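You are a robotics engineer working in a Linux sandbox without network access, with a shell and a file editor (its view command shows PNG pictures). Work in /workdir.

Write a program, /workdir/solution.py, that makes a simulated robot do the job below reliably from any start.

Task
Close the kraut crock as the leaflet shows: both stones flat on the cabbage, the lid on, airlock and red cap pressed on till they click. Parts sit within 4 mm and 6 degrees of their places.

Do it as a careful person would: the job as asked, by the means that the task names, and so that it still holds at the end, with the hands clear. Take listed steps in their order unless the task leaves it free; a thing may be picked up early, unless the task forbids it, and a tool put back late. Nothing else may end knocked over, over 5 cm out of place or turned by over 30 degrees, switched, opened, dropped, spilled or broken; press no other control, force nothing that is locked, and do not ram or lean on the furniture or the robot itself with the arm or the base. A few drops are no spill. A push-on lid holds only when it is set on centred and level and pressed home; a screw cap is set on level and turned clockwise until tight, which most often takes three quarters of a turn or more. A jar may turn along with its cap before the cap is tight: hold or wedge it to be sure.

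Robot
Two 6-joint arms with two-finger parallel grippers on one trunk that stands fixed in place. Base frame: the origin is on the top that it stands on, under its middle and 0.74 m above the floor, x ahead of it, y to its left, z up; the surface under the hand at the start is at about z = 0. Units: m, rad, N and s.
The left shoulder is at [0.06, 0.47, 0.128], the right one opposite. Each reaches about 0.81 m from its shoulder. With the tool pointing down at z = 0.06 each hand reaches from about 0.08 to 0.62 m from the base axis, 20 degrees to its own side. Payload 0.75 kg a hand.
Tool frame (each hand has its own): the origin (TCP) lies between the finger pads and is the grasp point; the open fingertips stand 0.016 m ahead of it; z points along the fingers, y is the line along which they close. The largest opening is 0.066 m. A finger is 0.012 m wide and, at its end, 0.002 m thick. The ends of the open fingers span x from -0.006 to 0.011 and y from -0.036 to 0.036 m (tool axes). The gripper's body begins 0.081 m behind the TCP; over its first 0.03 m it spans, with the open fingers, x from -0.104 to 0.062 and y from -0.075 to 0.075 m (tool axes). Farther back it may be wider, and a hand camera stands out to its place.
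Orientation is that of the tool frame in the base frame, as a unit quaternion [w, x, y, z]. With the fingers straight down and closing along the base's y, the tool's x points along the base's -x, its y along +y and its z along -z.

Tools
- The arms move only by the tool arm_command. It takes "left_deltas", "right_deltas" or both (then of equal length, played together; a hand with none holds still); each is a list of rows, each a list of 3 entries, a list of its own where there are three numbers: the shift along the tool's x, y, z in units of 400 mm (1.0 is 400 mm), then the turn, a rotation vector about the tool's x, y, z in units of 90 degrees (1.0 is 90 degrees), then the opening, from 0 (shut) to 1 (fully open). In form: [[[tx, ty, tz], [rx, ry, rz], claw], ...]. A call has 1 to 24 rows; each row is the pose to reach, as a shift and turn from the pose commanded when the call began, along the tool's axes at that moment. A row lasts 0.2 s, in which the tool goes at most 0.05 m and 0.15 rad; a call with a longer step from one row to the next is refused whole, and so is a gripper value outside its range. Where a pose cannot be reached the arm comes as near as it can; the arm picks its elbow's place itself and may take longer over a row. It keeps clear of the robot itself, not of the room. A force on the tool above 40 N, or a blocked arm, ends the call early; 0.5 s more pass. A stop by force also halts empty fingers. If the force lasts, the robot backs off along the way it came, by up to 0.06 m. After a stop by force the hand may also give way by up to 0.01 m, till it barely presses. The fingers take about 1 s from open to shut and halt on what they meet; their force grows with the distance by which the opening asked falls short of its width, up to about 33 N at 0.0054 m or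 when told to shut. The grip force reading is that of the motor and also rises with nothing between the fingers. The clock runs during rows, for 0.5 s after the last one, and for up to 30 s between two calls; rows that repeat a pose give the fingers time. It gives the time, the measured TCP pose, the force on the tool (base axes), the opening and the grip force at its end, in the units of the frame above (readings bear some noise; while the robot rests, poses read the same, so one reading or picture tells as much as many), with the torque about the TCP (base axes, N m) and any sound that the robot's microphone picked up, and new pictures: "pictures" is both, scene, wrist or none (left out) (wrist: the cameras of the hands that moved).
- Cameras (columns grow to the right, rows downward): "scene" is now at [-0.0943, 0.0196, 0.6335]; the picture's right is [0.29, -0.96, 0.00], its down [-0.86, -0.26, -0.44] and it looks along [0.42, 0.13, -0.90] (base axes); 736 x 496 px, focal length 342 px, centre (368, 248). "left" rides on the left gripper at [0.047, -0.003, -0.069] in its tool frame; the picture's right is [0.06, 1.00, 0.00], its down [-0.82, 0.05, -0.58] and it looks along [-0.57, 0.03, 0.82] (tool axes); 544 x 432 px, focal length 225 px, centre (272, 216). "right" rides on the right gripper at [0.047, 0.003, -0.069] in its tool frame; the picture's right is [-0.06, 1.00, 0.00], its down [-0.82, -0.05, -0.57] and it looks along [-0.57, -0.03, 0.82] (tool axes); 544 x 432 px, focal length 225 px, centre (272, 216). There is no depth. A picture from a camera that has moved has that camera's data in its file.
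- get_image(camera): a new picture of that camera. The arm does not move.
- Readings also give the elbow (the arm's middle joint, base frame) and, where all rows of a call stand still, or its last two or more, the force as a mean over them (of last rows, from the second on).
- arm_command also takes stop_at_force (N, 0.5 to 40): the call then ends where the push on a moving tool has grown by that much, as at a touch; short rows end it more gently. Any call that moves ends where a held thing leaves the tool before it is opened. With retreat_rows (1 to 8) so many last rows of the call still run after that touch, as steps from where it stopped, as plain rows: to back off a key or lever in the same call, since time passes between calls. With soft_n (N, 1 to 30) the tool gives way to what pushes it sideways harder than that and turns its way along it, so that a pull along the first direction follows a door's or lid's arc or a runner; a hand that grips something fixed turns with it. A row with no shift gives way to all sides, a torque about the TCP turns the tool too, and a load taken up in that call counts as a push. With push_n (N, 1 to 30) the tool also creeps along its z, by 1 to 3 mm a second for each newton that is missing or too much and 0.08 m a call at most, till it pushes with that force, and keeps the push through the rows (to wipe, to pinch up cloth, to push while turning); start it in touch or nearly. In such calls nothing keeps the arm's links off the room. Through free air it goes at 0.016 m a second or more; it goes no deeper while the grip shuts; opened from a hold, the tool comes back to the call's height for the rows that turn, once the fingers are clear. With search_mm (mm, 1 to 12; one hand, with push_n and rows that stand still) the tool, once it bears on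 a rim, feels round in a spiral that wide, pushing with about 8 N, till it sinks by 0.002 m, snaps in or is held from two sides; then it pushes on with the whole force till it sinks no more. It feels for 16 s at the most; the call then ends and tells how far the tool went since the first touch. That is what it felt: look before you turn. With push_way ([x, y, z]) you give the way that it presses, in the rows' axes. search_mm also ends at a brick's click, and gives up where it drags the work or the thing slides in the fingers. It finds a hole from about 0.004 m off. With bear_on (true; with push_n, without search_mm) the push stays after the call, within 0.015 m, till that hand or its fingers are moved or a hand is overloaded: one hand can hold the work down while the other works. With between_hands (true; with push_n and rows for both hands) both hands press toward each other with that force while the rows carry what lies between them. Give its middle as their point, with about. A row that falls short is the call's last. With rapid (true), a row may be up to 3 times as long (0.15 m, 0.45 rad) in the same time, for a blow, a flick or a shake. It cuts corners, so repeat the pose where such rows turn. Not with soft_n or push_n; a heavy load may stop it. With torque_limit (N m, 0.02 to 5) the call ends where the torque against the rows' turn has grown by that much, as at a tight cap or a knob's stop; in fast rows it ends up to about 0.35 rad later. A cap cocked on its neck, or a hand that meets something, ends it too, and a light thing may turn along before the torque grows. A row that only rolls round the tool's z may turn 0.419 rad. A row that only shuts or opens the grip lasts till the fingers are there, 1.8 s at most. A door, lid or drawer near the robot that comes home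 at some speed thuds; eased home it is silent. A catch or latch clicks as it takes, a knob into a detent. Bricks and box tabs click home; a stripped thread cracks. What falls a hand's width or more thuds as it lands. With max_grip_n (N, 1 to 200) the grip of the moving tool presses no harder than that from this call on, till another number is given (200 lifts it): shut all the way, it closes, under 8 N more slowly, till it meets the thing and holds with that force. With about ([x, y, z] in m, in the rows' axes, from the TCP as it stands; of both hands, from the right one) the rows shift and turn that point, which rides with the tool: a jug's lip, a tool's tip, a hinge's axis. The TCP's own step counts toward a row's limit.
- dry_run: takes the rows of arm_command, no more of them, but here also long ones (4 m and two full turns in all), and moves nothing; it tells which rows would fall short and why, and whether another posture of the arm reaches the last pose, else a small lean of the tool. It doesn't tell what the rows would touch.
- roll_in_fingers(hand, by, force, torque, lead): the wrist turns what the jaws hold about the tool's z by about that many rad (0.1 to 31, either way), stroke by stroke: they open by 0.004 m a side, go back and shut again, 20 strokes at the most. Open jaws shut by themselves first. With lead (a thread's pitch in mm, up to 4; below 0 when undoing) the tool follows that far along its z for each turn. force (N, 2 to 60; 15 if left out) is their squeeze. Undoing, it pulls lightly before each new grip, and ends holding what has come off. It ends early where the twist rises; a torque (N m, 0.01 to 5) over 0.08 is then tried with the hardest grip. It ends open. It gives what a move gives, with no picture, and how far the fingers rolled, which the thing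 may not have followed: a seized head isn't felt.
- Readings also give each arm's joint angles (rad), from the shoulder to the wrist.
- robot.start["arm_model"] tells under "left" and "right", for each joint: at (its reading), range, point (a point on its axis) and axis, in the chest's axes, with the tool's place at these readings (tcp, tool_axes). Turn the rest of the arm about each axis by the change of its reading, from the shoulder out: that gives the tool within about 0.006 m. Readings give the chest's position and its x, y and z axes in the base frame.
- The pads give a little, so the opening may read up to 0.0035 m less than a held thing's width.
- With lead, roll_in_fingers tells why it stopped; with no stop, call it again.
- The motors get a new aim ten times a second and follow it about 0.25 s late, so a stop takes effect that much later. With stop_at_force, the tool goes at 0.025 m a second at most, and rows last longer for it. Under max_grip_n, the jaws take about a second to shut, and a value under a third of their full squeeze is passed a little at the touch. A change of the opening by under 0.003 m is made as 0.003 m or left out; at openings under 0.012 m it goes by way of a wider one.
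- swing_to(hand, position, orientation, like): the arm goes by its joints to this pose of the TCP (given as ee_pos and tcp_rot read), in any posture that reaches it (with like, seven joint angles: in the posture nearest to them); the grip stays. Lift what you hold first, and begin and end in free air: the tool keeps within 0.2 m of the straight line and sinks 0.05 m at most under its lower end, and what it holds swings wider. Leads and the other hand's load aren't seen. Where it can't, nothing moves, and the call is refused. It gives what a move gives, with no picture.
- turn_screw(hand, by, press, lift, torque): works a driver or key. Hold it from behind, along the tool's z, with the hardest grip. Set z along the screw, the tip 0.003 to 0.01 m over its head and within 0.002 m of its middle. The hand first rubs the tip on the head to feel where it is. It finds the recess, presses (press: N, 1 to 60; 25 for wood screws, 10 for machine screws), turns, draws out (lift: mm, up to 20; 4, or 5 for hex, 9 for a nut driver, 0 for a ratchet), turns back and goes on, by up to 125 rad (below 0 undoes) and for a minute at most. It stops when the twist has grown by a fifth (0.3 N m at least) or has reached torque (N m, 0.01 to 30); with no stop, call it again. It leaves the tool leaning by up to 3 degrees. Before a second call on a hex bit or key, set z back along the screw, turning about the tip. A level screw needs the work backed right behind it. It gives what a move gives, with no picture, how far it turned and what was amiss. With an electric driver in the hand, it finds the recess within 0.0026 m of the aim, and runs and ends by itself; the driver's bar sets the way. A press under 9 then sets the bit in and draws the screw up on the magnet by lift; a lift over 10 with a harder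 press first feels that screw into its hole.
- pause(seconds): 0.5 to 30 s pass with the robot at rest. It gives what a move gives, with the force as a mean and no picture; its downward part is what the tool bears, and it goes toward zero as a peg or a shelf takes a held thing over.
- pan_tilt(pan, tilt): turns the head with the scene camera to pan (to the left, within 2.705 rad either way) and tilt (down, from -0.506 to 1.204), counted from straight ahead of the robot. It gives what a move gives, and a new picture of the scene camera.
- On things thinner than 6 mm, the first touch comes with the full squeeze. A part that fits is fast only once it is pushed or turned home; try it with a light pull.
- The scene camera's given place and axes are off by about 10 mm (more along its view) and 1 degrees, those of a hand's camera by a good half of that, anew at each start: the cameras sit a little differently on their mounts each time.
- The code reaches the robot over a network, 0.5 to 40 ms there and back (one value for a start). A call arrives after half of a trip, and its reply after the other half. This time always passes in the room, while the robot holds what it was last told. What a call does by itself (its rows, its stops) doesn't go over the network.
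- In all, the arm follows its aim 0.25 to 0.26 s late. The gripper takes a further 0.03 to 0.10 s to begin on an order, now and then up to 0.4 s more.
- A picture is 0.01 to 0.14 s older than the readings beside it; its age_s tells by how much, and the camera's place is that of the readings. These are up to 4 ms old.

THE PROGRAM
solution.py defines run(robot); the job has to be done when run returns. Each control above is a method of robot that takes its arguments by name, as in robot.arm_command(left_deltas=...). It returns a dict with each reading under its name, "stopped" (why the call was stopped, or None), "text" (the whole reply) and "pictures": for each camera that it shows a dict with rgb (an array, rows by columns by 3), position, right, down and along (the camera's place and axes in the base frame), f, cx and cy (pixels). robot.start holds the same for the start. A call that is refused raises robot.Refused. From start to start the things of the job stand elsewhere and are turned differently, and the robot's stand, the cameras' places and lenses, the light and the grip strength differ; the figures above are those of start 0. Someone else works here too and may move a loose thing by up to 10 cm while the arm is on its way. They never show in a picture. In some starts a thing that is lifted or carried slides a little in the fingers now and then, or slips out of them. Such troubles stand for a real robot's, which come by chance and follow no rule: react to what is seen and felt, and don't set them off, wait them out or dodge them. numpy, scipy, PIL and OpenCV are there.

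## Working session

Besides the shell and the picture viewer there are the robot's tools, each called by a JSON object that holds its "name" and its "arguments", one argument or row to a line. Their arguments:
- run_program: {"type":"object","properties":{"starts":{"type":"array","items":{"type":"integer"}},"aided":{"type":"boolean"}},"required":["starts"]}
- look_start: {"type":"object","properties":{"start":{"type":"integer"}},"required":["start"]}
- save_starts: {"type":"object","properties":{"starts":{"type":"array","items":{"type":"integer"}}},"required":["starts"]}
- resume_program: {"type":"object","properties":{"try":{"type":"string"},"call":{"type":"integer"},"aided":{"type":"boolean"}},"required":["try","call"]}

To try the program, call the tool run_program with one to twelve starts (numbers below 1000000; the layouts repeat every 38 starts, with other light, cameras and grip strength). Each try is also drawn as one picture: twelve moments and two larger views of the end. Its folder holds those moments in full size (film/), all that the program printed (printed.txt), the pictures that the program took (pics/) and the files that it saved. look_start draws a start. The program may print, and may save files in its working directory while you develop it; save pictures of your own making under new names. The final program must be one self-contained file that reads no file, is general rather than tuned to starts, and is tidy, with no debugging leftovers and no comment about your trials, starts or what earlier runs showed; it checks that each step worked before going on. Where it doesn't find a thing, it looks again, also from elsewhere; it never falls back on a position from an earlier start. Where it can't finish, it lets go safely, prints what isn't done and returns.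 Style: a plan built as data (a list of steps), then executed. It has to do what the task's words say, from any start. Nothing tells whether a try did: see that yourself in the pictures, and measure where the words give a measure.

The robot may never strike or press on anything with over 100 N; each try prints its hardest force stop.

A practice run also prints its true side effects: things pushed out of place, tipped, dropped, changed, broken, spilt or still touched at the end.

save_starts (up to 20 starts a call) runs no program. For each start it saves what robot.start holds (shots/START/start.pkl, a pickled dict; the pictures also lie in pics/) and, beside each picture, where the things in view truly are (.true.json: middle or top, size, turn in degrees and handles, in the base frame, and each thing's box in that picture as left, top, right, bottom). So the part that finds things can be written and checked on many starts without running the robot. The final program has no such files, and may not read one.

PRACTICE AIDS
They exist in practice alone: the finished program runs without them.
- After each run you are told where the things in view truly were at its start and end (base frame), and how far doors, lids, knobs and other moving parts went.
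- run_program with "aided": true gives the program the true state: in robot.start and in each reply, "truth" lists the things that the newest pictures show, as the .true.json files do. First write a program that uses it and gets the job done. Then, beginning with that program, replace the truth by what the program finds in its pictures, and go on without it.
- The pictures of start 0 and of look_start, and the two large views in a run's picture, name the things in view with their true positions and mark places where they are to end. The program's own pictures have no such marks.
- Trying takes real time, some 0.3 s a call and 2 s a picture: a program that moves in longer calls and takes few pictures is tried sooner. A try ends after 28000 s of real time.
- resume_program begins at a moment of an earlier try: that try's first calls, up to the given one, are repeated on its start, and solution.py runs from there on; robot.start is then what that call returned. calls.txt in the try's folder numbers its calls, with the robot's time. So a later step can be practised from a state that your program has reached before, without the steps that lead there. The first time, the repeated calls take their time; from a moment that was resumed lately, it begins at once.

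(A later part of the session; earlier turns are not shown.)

View /tmp/s.png

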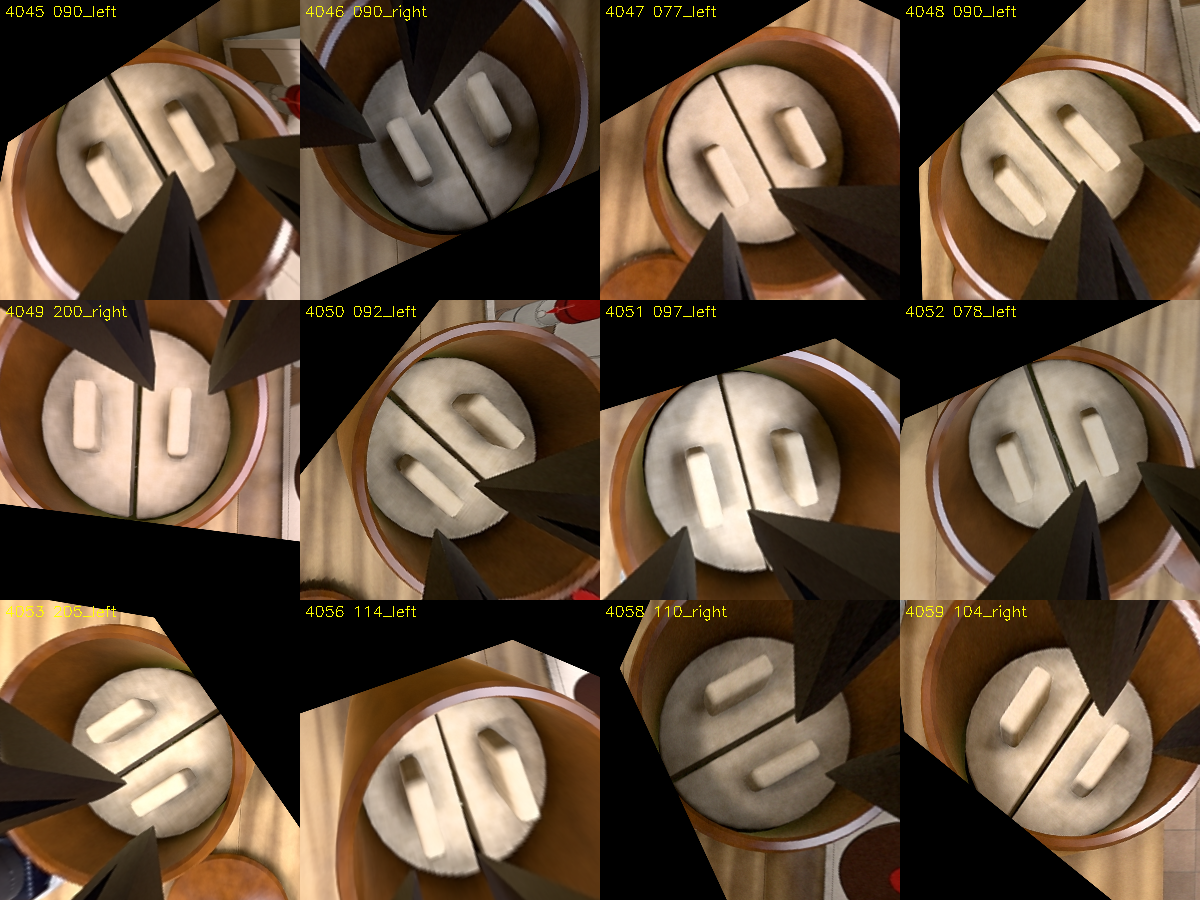

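```bash
cd /workdir; sed -n 1,520p solution.py
```

```text
"""Close the kraut crock: both stones on the cabbage, the lid on, airlock and cap pressed on till they click.

PLAN lists the steps and Job carries them out. The parts are found by fitting their shapes to the pictures; the same
fits tell how far the arms and cameras lie from their readings.
"""
import contextlib
import functools
import itertools
from typing import NamedTuple

import cv2
import numpy as np
from scipy.spatial.transform import Rotation

EX, EY, EZ = np.eye(3)
DOWN = np.diag([-1.0, 1.0, -1.0])  # the axes of a tool that points straight down
DEG = np.pi / 180
MM = 0.001


# ---------------------------------------------------------------- the plan

class Step(NamedTuple):
    part: str
    onto: str  # None for the table
    height: float  # of the seat, above the underside of what the part goes onto
    way: tuple  # where the part halts for a look: (y, z) from its seat, and how closely, in millimetres
    landmarks: tuple = ()  # what shows the hand's camera where the seat is; without any the scene camera helps
    facing: str = None  # the part whose flat edge it has to face
    clicks: bool = False
    leeway: float = 3.5 * MM  # how far from the middle of its seat it may seem to sit


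STONE_WAY = ((-6, 85, None), (-6, 60, 2.5), (-1, 21, 1.5), (0, 5, 1.5))
LID_WAY = ((0, 40, None), (0, 14, 1.5))
AIRLOCK_WAY = ((45, 38, None), (0, 26, 1.2), (0, 17, 1.5), (0, 10, None))
CAP_WAY = ((0, 40, None), (0, 15, 1.2), (0, 7, None))
TABLE_WAY = ((0, 35, None), (0, 7, 3))

PLAN = [
    Step('stone 1', 'crock', 72 * MM, STONE_WAY, landmarks=('crock',), facing='stone 2'),
    Step('stone 2', 'crock', 72 * MM, STONE_WAY, landmarks=('crock', 'stone 1'), facing='stone 1'),
    Step('lid', 'crock', 117 * MM, LID_WAY, leeway=12 * MM),
    Step('airlock', 'lid', 19.2 * MM, AIRLOCK_WAY, landmarks=('lid',), clicks=True),
    Step('cap', 'airlock', 66 * MM, CAP_WAY, landmarks=('lid', 'airlock'), clicks=True),
]


# ---------------------------------------------------------------- geometry

def rot(vector):
    return cv2.Rodrigues(np.asarray(vector, float).reshape(3, 1))[0]


def rotvec(matrix):
    return Rotation.from_matrix(matrix).as_rotvec()


def spin(axis, angles):
    """Rotations about x, y or z (axis 0, 1 or 2), one for each angle."""
    first, second = (axis + 1) % 3, (axis + 2) % 3
    out = np.zeros(np.shape(angles) + (3, 3))
    out[..., axis, axis] = 1
    out[..., first, first] = out[..., second, second] = np.cos(angles)
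    out[..., second, first], out[..., first, second] = np.sin(angles), -np.sin(angles)
    return out


def pose(rotation=None, place=(0, 0, 0)):
    """A 4 x 4 frame, or a stack of them."""
    rotation = np.eye(3) if rotation is None else rotation
    out = np.zeros(np.broadcast_shapes(np.shape(rotation)[:-2], np.shape(place)[:-1]) + (4, 4))
    out[..., :3, :3], out[..., :3, 3], out[..., 3, 3] = rotation, place, 1
    return out


def inv(frame):
    return np.linalg.inv(frame)


def apply(frame, points):
    place = frame[:3, 3] if frame.ndim == 2 else frame[..., None, :3, 3]
    return np.asarray(points) @ np.swapaxes(frame[..., :3, :3], -1, -2) + place


def nudged(frame, twist):
    """The frame shifted by twist[:3] and turned about its own origin by twist[3:] (outer axes)."""
    return pose(rot(twist[3:]) @ frame[:3, :3], frame[:3, 3] + twist[:3])


def shifted(frame, offset):
    return pose(frame[..., :3, :3], frame[..., :3, 3] + offset)


def backed(frame, distance):
    """The frame drawn back along its own z."""
    return frame @ pose(None, -EZ * distance)


def twist_between(start, end):
    return np.r_[end[:3, 3] - start[:3, 3], rotvec(end[:3, :3] @ start[:3, :3].T)]


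def norm(vector):
    return float(np.linalg.norm(vector))


def unit(vectors):
    return vectors / (np.linalg.norm(vectors, axis=-1, keepdims=True) + 1e-12)


def heading(angle):
    return np.array([np.cos(angle), np.sin(angle), 0.0])


def bearing(vector):
    return float(np.arctan2(vector[1], vector[0]))


# ---------------------------------------------------------------- shapes of the parts

def stroke(start, end, count):
    """Points and directions along a straight edge."""
    share = (np.arange(count)[:, None] + 0.5) / count
    return start + share * (end - start), np.tile(unit(end - start), (count, 1))


def circle(radius, middle, spacing):
    """Points and directions along a level ring."""
    count = int(np.clip(2 * np.pi * radius / spacing, 14, 110))
    frames = spin(2, np.arange(count) * 2 * np.pi / count)
    return frames[..., 0] * radius + middle, frames[..., 1]


def joined(pieces):
    return np.vstack([piece[0] for piece in pieces]), np.vstack([piece[1] for piece in pieces])


def box_distance(points, low, high):
    x, y, z = np.moveaxis(np.maximum(low - points, points - high), -1, 0)
    return np.maximum(np.maximum(x, y), z)


class Turned:
    """A body of revolution about z, from its (radius, height) profile in millimetres."""

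    CELL, BORDER = 0.25 * MM, 400

    def __init__(self, profile, rings=(), walls=()):
        self.profile, self.rings, self.walls = np.array(profile, float) * MM, rings, walls
        cells = self.profile / self.CELL + [0, self.BORDER]
        body = np.zeros(cells.max(0).astype(int)[::-1] + self.BORDER, np.uint8)
        cv2.fillPoly(body, [np.round(cells * 16).astype(np.int32)], 1, shift=4)
        outside, inside = (cv2.distanceTransform(side, cv2.DIST_L2, 5) for side in (1 - body, body))
        self.grid = (outside - inside) * self.CELL

    def distance(self, points):
        x, y, z = np.moveaxis(points / self.CELL, -1, 0)
        row, column = z + self.BORDER + 0.5, np.sqrt(x * x + y * y) + 0.5
        near_row, near_column = np.clip(row, 0, self.grid.shape[0] - 1), np.minimum(column, self.grid.shape[1] - 1)
        beyond = np.maximum(abs(row - near_row), column - near_column) * self.CELL
        return self.grid[near_row.astype(int), near_column.astype(int)] + beyond

    def edges(self, eye, spacing):
        pieces = [circle(radius, EZ * height, spacing) for radius, height in self.profile[self.rings]]
        for wall in self.walls:
            (r0, z0), (r1, z1) = self.profile[wall:wall + 2]
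            cosine = (r0 + (r1 - r0) * (eye[2] - z0) / (z1 - z0)) / max(norm(eye[:2]), 1e-9)
            for side in (1, -1) if abs(cosine) < 1 else ():
                out = heading(bearing(eye) + side * np.arccos(cosine))
                count = int(np.clip(abs(z1 - z0) / spacing, 2, 30))
                pieces.append(stroke(out * r0 + EZ * z0, out * r1 + EZ * z1, count))
        return joined(pieces)


class Stone:
    """A half disc with a rounded handle; the origin is the middle of its circle, on its underside."""

    RADIUS, FLAT, THICK = 67.7 * MM, 2.2 * MM, 14 * MM
    HANDLE_LOW, HANDLE_HIGH = np.array([-21.8, 22.9, 10]) * MM, np.array([21.8, 37.1, 33.65]) * MM
    ROUNDING, SHADE = 3.6 * MM, 27 * DEG  # a rounded edge shows where it turns away from the eye or from the light

    def distance(self, points):
        x, y, z = np.moveaxis(points, -1, 0)
        disc = np.max([np.hypot(x, y) - self.RADIUS, self.FLAT - y, -z, z - self.THICK], axis=0)
        core = np.clip(points, self.HANDLE_LOW + self.ROUNDING, self.HANDLE_HIGH - self.ROUNDING)
        return np.minimum(disc, np.linalg.norm(points - core, axis=-1) - self.ROUNDING)

    def edges(self, eye, spacing):
        first = np.arcsin(self.FLAT / self.RADIUS)
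        corner = np.array([self.RADIUS * np.cos(first), self.FLAT, 0])
        angle = np.linspace(first + 0.04, np.pi - first - 0.04, int(np.clip(0.2 / spacing, 20, 70)))
        pieces = []
        for height in (0.9 * MM, self.THICK):
            ring = np.c_[np.cos(angle), np.sin(angle), 0 * angle]
            pieces.append((ring * self.RADIUS + EZ * height, np.cross(EZ, ring)))
            pieces.append(stroke(corner + EZ * height, corner * [-1, 1, 1] + EZ * height, len(angle) * 2 // 3))
        (x0, y0, _), (x1, y1, top) = self.HANDLE_LOW + self.ROUNDING, self.HANDLE_HIGH - self.ROUNDING
        core = np.array([(x0, y0, top), (x1, y0, top), (x1, y1, top), (x0, y1, top)])
        for start, end in zip(core, np.roll(core, 1, 0)):
            out = unit(np.cross(EZ, end - start))
            slope = max(np.arctan2((start - eye) @ out, eye[2] - top), self.SHADE)
            bulge = self.ROUNDING * (out * np.cos(slope) + EZ * np.sin(slope))
            pieces.append(stroke(start + bulge, end + bulge, int(np.clip(norm(end - start) / spacing, 3, 12))))
        return joined(pieces)


class Slab:
    """A box with the origin in the middle of its underside, and rings (x, y, radius) on its top."""

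    def __init__(self, size, rings):
        self.size, self.rings = np.array(size) * MM, np.array(rings) * MM
        self.corners = self.size * [(-0.5, -0.5, 1), (0.5, -0.5, 1), (0.5, 0.5, 1), (-0.5, 0.5, 1)]

    def distance(self, points):
        return box_distance(points, self.corners[0] * [1, 1, 0], self.corners[2])

    def edges(self, eye, spacing):
        pieces = [circle(radius, (x, y, self.size[2]), spacing) for x, y, radius in self.rings]
        for start, end in zip(self.corners, np.roll(self.corners, 1, 0)):
            pieces.append(stroke(start, end, int(np.clip(norm(end - start) / spacing, 6, 30))))
        return joined(pieces)


class Fingers:
    """The outline of both fingers at one opening, in the tool's frame."""

    TIP_NEAR, TIP_FAR = np.array([7.83, 0, 16]) * MM, np.array([-2.13, 0, 16]) * MM
    BACK_START, BACK_END = np.array([7.83, 1.59, 16]) * MM, np.array([14.02, 15.4, -15]) * MM
    PAD_END = np.array([-22.24, 5.56, -40]) * MM

    def __init__(self, opening):
        self.opening = opening

    def on(self, side, point):
        return (point + EY * self.opening / 2) * [1, side, 1]

    def distance(self, points):
        return np.ones(points.shape[:-1])

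    def edges(self, eye, spacing):
        lines = ((self.BACK_START, self.BACK_END, 24), (self.TIP_NEAR, self.TIP_FAR, 8),
                 (self.TIP_FAR, self.PAD_END, 28))
        pieces = [stroke(self.on(side, a), self.on(side, b), count) for a, b, count in lines for side in (1, -1)]
        return joined([(points[1:-1], ways[1:-1]) for points, ways in pieces])

    def shadow(self, sight, tool):
        """The part of the picture that the fingers hide; tool is their frame as the camera has it."""
        mask = np.zeros(sight.rgb.shape[:2], np.uint8)
        knee = self.BACK_START + 1.6 * (self.BACK_END - self.BACK_START)
        heel = self.TIP_FAR + 1.35 * (self.PAD_END - self.TIP_FAR)
        for side in (1, -1):
            corners = [knee + EY * 0.1, knee, self.BACK_START, self.TIP_NEAR, self.TIP_FAR, heel, heel + EY * 0.1]
            outline = sight.pixels(apply(tool, [self.on(side, corner) for corner in corners]))
            cv2.fillPoly(mask, [np.round(outline).astype(np.int32)], 1)
        return cv2.dilate(mask, np.ones((11, 11), np.uint8)) > 0


def hull(shape):
    """Points round the outside of a shape, down to its underside."""
    points = shape.edges(EZ, 0.03)[0]
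    return np.vstack([points, points * [1, 1, 0]])


CROCK = Turned([(0, 0), (75, 0), (79, 5.6), (79, 122.8), (77.05, 125), (72.9, 125), (71.05, 122.8), (70.4, 72),
                (0, 72)],
               rings=[2, 3, 4, 5, 6, 7], walls=[2])
LID = Turned([(0, 0), (69, 0), (69, 8), (79, 8), (79, 11), (76.1, 15), (19.7, 21), (19.75, 35.9), (17.8, 37.8),
              (10.35, 37.8), (10.35, 39), (6.3, 39), (4.7, 37.5), (4.7, 20), (0, 20)],
             rings=[3, 4, 5, 6, 7, 8, 10, 11, 12], walls=[6])
AIRLOCK = Turned([(0, 0), (3.45, 0), (4.47, 3.2), (4.47, 19.6), (10.8, 19.6), (16, 24.5), (16, 48.65), (16, 50.1),
                  (16, 76), (0, 76)], rings=[1, 4, 5, 6, 7, 8], walls=[1, 2, 4, 5, 7])
CAP = Turned([(0, 0), (19.5, 0), (19.5, 13.2), (18.3, 14), (0, 14)], rings=[1, 2], walls=[1])
CAP_HOLLOW = Turned([(0, 0), (19.5, 0), (19.5, 14), (16.4, 14), (16.4, 4), (0, 4)], rings=[3, 4])  # upside down
STONE = Stone()
BLOCK = Slab((70, 60, 28), rings=[(0, 0, 5)])
LEAFLET = Slab((420, 300, 2), rings=[(126, -83.5, 52), (126, -83.5, 12.5)])

ARM_FOOT = Turned([(0, 0), (112, 0), (112, 12), (80, 12), (80, 90), (55, 160), (0, 160)], rings=[2, 4, 5])
# The robot refuses to take a hand into these zones round the feet of its arms and its mast.
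ARM_FOOT_ZONE = Turned([(0, 0), (115, 0), (115, 67), (110, 78), (99, 83), (0, 83)])
MAST_FOOT_ZONE = Turned([(0, 0), (49, 0), (49, 46), (44, 57), (33, 62), (0, 62)])


# ---------------------------------------------------------------- fitting a shape to a picture

RAY_STEPS = np.r_[np.geomspace(0.6, 8, 10), np.arange(10, 260, 3.0)] * MM
WAYS = 8


def camera_frame(picture):
    left, _, right = np.linalg.svd(np.array([picture['right'], picture['down'], picture['along']]).T)
    return pose(left @ right, picture['position'])


def sample(image, pixels):
    pixels = pixels.astype(np.float32)
    return cv2.remap(image, pixels[..., 0], pixels[..., 1], cv2.INTER_LINEAR, borderMode=cv2.BORDER_REPLICATE)


class Sight:
    """One picture with its lens, its edges and the part of it that is hidden."""

    def __init__(self, picture, hand=None, darks_only=False):
        self.rgb, self.hand, self.camera = np.asarray(picture['rgb']), hand, (hand or 'scene') + ' camera'
        self.focal, self.middle = picture['f'], np.array([picture['cx'], picture['cy']]) - 0.5
        self.told = camera_frame(picture)
        self.smooth = cv2.GaussianBlur(self.rgb.astype(np.float32), (0, 0), 0.7)
        red, green, blue = cv2.split(self.smooth)
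        grey = (red + green + blue) / 3
        self.level = cv2.GaussianBlur(grey, (0, 0), 4) + 40
        self.tone = np.dstack([grey, 1.2 * (red - green), green - blue])
        if darks_only:
            self.tone = np.dstack([0.3 * np.clip(red, 45, 190), 0 * red, 0 * red])
        self.hidden = np.zeros(grey.shape, bool)
        self._ridges = {}

    def pixels(self, points):
        return self.middle + self.focal * points[..., :2] / np.maximum(points[..., 2:], 1e-3)

    def shows(self, pixels):
        rows, columns = self.hidden.shape
        inside = ((pixels > 3) & (pixels < [columns - 4, rows - 4])).all(-1)
        inside[inside] = ~self.hidden[pixels[inside][:, 1].astype(int), pixels[inside][:, 0].astype(int)]
        return inside

    def silhouettes(self, clouds):
        """The part of the picture that lies within any of these clouds of points (camera frame)."""
        mask = np.zeros(self.hidden.shape, np.uint8)
        for points in clouds:
            corners = self.pixels(points[points[:, 2] > 0.02]).round().astype(np.int32)
            if len(corners):
                cv2.fillConvexPoly(mask, cv2.convexHull(corners), 1)
        return mask > 0

    def _thin_edges(self):
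        gx, gy = (cv2.Sobel(self.tone, -1, *order, scale=1 / 8) for order in ((1, 0), (0, 1)))
        xx, yy, xy = (cv2.GaussianBlur(product.sum(2), (0, 0), 0.6) for product in (gx * gx, gy * gy, gx * gy))
        angle = 0.5 * np.arctan2(2 * xy, xx - yy)
        strength = np.sqrt(np.hypot(xx - yy, 2 * xy))
        grid = np.dstack(np.meshgrid(np.arange(angle.shape[1]), np.arange(angle.shape[0])))
        across = np.dstack([np.cos(angle), np.sin(angle)])
        crest = strength >= np.maximum(sample(strength, grid + across), sample(strength, grid - across))
        weight = crest * np.tanh(np.maximum(strength / self.level - 0.01, 0) / 0.05)
        return [(weight * np.maximum(np.cos(2 * (angle - way * np.pi / WAYS)), 0) ** 6).astype(np.float32)
                for way in range(WAYS)]

    def on_edges(self, pixels, normals, blur):
        """How near an edge with this normal lies to each pixel, from 0 to 1."""
        if 0 not in self._ridges:
            self._ridges[0] = self._thin_edges()
        if blur not in self._ridges:
            maps = np.tanh([cv2.GaussianBlur(thin, (0, 0), blur) * np.float32(3 * blur) for thin in self._ridges[0]])
            maps[:, self.hidden] = maps[:, [0, -1]] = maps[:, :, [0, -1]] = 0.25
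            self._ridges[blur] = maps
        column, row = np.moveaxis(np.clip(pixels + 0.5, 0, np.array(self.hidden.shape[::-1]) - 1).astype(int), -1, 0)
        way = np.round(np.arctan2(normals[..., 1], normals[..., 0]) * WAYS / np.pi).astype(int) % WAYS
        return self._ridges[blur][way, row, column]

    def nearest_edges(self, pixels, normals, reach):
        """For each point, the offset along its normal to the edge there, and how clear that edge is."""
        steps = np.arange(-reach - 1, reach + 1.01, 0.5)
        line = pixels[:, None] + normals[:, None] * steps[None, :, None]
        along = (normals[:, ::-1] * [-1.5, 1.5])[:, None]
        tones = sum(sample(self.tone, line + side * along) for side in (-1, 0, 1)) / 3
        slope = np.linalg.norm(tones[:, 2:] - tones[:, :-2], axis=2) / sample(self.level, pixels[:, None])
        peak = (slope[:, 1:-1] > slope[:, :-2]) & (slope[:, 1:-1] >= slope[:, 2:])
        merit = peak * np.tanh(slope[:, 1:-1] / 0.1) * np.exp(-(steps[2:-2] / reach) ** 2)
        best = merit.argmax(1)
        before, top, after = (slope[np.arange(len(best)), best + k] for k in range(3))
        offset = steps[best + 2] + 0.25 * np.clip((before - after) / (before - 2 * top + after - 1e-9), -1, 1)
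        return offset, peak.any(1) * np.clip((top - 0.012) / 0.04, 0, 1)


def unscreened(points, screens):
    """Which points (camera frame) no screen hides; screens are (shape, frame) pairs."""
    length = np.linalg.norm(points, axis=1, keepdims=True)
    rays = points[:, None] * (1 - np.minimum(RAY_STEPS / length, 1))[..., None]
    clear = np.ones(len(points), bool)
    for shape, frame in screens:
        clear &= shape.distance(apply(inv(frame), rays)).min(1) > -0.3 * MM
    return clear


class Outline:
    """The edge points of a shape that a camera can see, and how a twist of the shape moves them."""

    def __init__(self, sight, shape, frame, screens, margin=0):
        points, ways = shape.edges(inv(frame)[:3, 3], 5 * max(frame[2, 3], 0.07) / sight.focal)
        points, ways = apply(frame, points), ways @ frame[:3, :3].T
        pixels = sight.pixels(points)
        facing = unscreened(points, [(shape, frame)])
        keep = (abs(pixels - sight.middle) < sight.middle + margin).all(1) if margin else sight.shows(pixels)
        keep &= facing & (points[:, 2] > 0.02)
        keep[keep] = unscreened(points[keep], screens)
        self.points, self.pixels, self.share = points[keep], pixels[keep], keep.sum() / max(facing.sum(), 1)
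        self.normals = unit(sight.pixels(self.points + 1e-4 * ways[keep]) - self.pixels)[:, ::-1] * [1, -1]
        self.levers = self.points - frame[:3, 3]
        depth = self.points[:, 2:]
        slant = -(self.normals * self.points[:, :2]).sum(1, keepdims=True) / depth
        push = np.hstack([self.normals, slant]) * sight.focal / depth
        self.jacobian = np.hstack([push, np.cross(self.levers, push)])

    def scores(self, sight, twists, blur):
        pick = slice(None, None, 1 + len(self.points) // 160)
        moves = np.concatenate([np.broadcast_to(np.eye(3)[:, None], (3, len(self.points[pick]), 3)),
                                np.cross(np.eye(3)[:, None], self.levers[pick])]).reshape(6, -1)
        points = self.points[pick] + (twists @ moves).reshape(len(twists), -1, 3)
        return sight.on_edges(sight.pixels(points), self.normals[pick], blur).mean(1)


class Match(NamedTuple):
    frame: np.ndarray
    share: float = 0.0  # how much of the outline is in view
    quality: float = 0.0  # how much of that lies on edges
    information: np.ndarray = None  # what the edges tell about a twist of the frame
    pull: np.ndarray = None
    bias: np.ndarray = None  # the covariance of the error that blur and shading add


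def root(covariance):
    values, vectors = np.linalg.eigh(covariance)
    return vectors * np.sqrt(np.maximum(values, 0))


def polish(sight, shape, frame, guess, stiffness, screens):
    for reach in (3, 2, 1.5, 1.5):
        outline = Outline(sight, shape, frame, screens)
        if len(outline.points) < 12:
            return Match(frame)
        offset, clarity = sight.nearest_edges(outline.pixels, outline.normals, reach)
        trust = 1 / (0.35 ** 2 * max(1, len(offset) / 40))
        step = np.zeros(6)
        for scale in (reach, reach / 1.5, reach / 2, reach / 2):
            weight = clarity * trust / (1 + ((offset - outline.jacobian @ step) / scale) ** 2) ** 2
            information = outline.jacobian.T @ (outline.jacobian * weight[:, None])
            pull = outline.jacobian.T @ (weight * offset)
            step = np.linalg.solve(information + stiffness, pull + stiffness @ twist_between(frame, guess))
        frame = nudged(frame, step)
    quality = np.mean(np.sqrt(clarity) * np.exp(-((offset - outline.jacobian @ step) / 0.9) ** 2))
    pixel, size = frame[2, 3] / sight.focal, norm(outline.points.std(0))
    ray = np.r_[frame[:3, 3] * 0.25 * pixel / size, 0, 0, 0]
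    bias = np.diag(np.repeat([0.1 * MM + 0.25 * pixel, 0.1 * DEG + 0.3 * pixel / size], 3) ** 2) + np.outer(ray, ray)
    return Match(frame, outline.share, quality, information, pull - information @ step, bias)


def fit(sight, shape, guess, spread, screens=()):
    """The frame of the shape (camera axes) near guess, whose twist has the covariance spread."""
    random = np.random.default_rng(0)
    spread = spread + np.diag([(0.1 * MM) ** 2] * 3 + [(0.05 * DEG) ** 2] * 3)
    stiffness = np.linalg.inv(spread)
    outline = Outline(sight, shape, guess, screens, margin=15)
    if len(outline.points) < 12:
        return Match(guess)
    motion = outline.jacobian.T @ outline.jacobian / len(outline.points)
    play = np.sqrt(np.trace(motion @ spread))
    blurs = [blur for blur in (6, 4, 2.5, 1.5) if blur < play / 1.5] + [1]

    def merit(twists, blur):
        return outline.scores(sight, twists, blur) - 0.006 * ((twists @ stiffness) * twists).sum(1)

    twists = random.normal(size=(int(np.clip(400 * play, 400, 6000)), 6)) @ root(spread).T * 1.3
    twists = twists[np.argsort(-np.hstack([merit(batch, blurs[0]) for batch in np.array_split(twists, 8)]))]
    seeds = []
    while len(seeds) < 10 and len(twists):
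        seeds.append(twists[0])
        apart = twists - twists[0]
        twists = twists[((apart @ motion) * apart).sum(1) > (1.2 * blurs[0]) ** 2]
    seeds = np.array(seeds)
    for blur in np.repeat(blurs, 3):
        steps = random.normal(size=(80, 6)) @ root(np.linalg.inv(2 * stiffness + 5 * motion / blur ** 2)).T
        trials = seeds[:, None] + steps * np.linspace(0, 1.5, 80)[:, None]
        merits = merit(trials.reshape(-1, 6), blur).reshape(len(seeds), -1)
        seeds = trials[np.arange(len(seeds)), merits.argmax(1)]
    matches = [polish(sight, shape, nudged(guess, seed), guess, stiffness, screens)
               for seed in seeds[np.argsort(-merits.max(1))[:3]]]

    def worth(match):
        twist = twist_between(guess, match.frame)
        return match.quality - 0.004 * twist @ stiffness @ twist

    return max(matches, key=worth)


# ---------------------------------------------------------------- kinematics of an arm

UPPER_LINK, FORE_LINK, HAND_LINK = np.array([0.06, 0, 0.3]), 0.3, 0.1997
LINK_TO_TOOL = pose(spin(1, np.pi / 2), EX * HAND_LINK)
JOINT_AXES = (2, 1, 1, 0, 1, 0)
LINK_MOMENTS = np.array([(0, 0, 0), (0.84, 0, 4.22), (2.24, 0, 0), (0, 0, 0), (0, 0, 0), (0.44, 0, 0.05)])  # N m
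GIVE = np.array([20, 4.4, 4.1, 21, 14, 35]) / 1000  # rad for each N m
SLACK = np.array([4.0, 4.1, 5.0, 1.3, 1.1, 4.4]) / 1000  # rad by which friction holds a joint back
SLACK_UNDER_LOAD = np.array([0.2, 0.36, 0.17, 0.15, 0.11, 0.2])

# Balls (x, y, z, radius) that cover the robot.
FINGER_BALLS = MM * np.array([(3, 0, 11, 5), (2, 1, -2, 9), (0, 4, -18, 13), (-2, 8, -40, 19), (-3, 11, -62, 20)])
PALM_BALLS = MM * np.array([(x, y, -98, 19) for x in (-18, 8) for y in (-58, -29, 0, 29, 58)]
                           + [(54, 0, -71, 13), (-80, 0, -120, 28), (-50, 0, -120, 28), (0, 0, -130, 35),
                              (0, 0, -165, 35), (0, 0, -200, 45)])
FOREARM_BALLS = MM * np.array([(x, 0, 0, 42) for x in (250, 200, 150, 100, 50)] + [(0, 0, 0, 55)])
UPPER_ARM_BALLS = MM * np.array([(0, 0, z, 35) for z in (50, 100, 150, 200, 250)] + [(0, 0, 300, 50)])
BALL_RADII = np.vstack([FINGER_BALLS, FINGER_BALLS, PALM_BALLS, FOREARM_BALLS, UPPER_ARM_BALLS])[:, 3]
MAST_TOP, MAST_RADIUS, MAST_FOOT_RADIUS = np.array([-0.135, 0, 0.45]), 0.03, 0.05


class Arm:
    """Joint angles to frames and back; both take stacks."""

    def __init__(self, shoulder):
        self.shoulder = np.array(shoulder)
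        self.foot = pose(None, self.shoulder * [1, 1, 0])
        self.side = np.sign(shoulder[1])
        self.senses = np.array([-self.side, 1, 1, -self.side, 1, -self.side])

    def links(self, joints):
        """The frame of each link in that of the link before it."""
        angles = joints * self.senses - [0, 0, np.pi / 2, 0, 0, 0]
        places = (self.shoulder, 0 * EX, UPPER_LINK, FORE_LINK * EX, 0 * EX, 0 * EX)
        return [pose(spin(axis, angles[..., k]), places[k]) for k, axis in enumerate(JOINT_AXES)]
```

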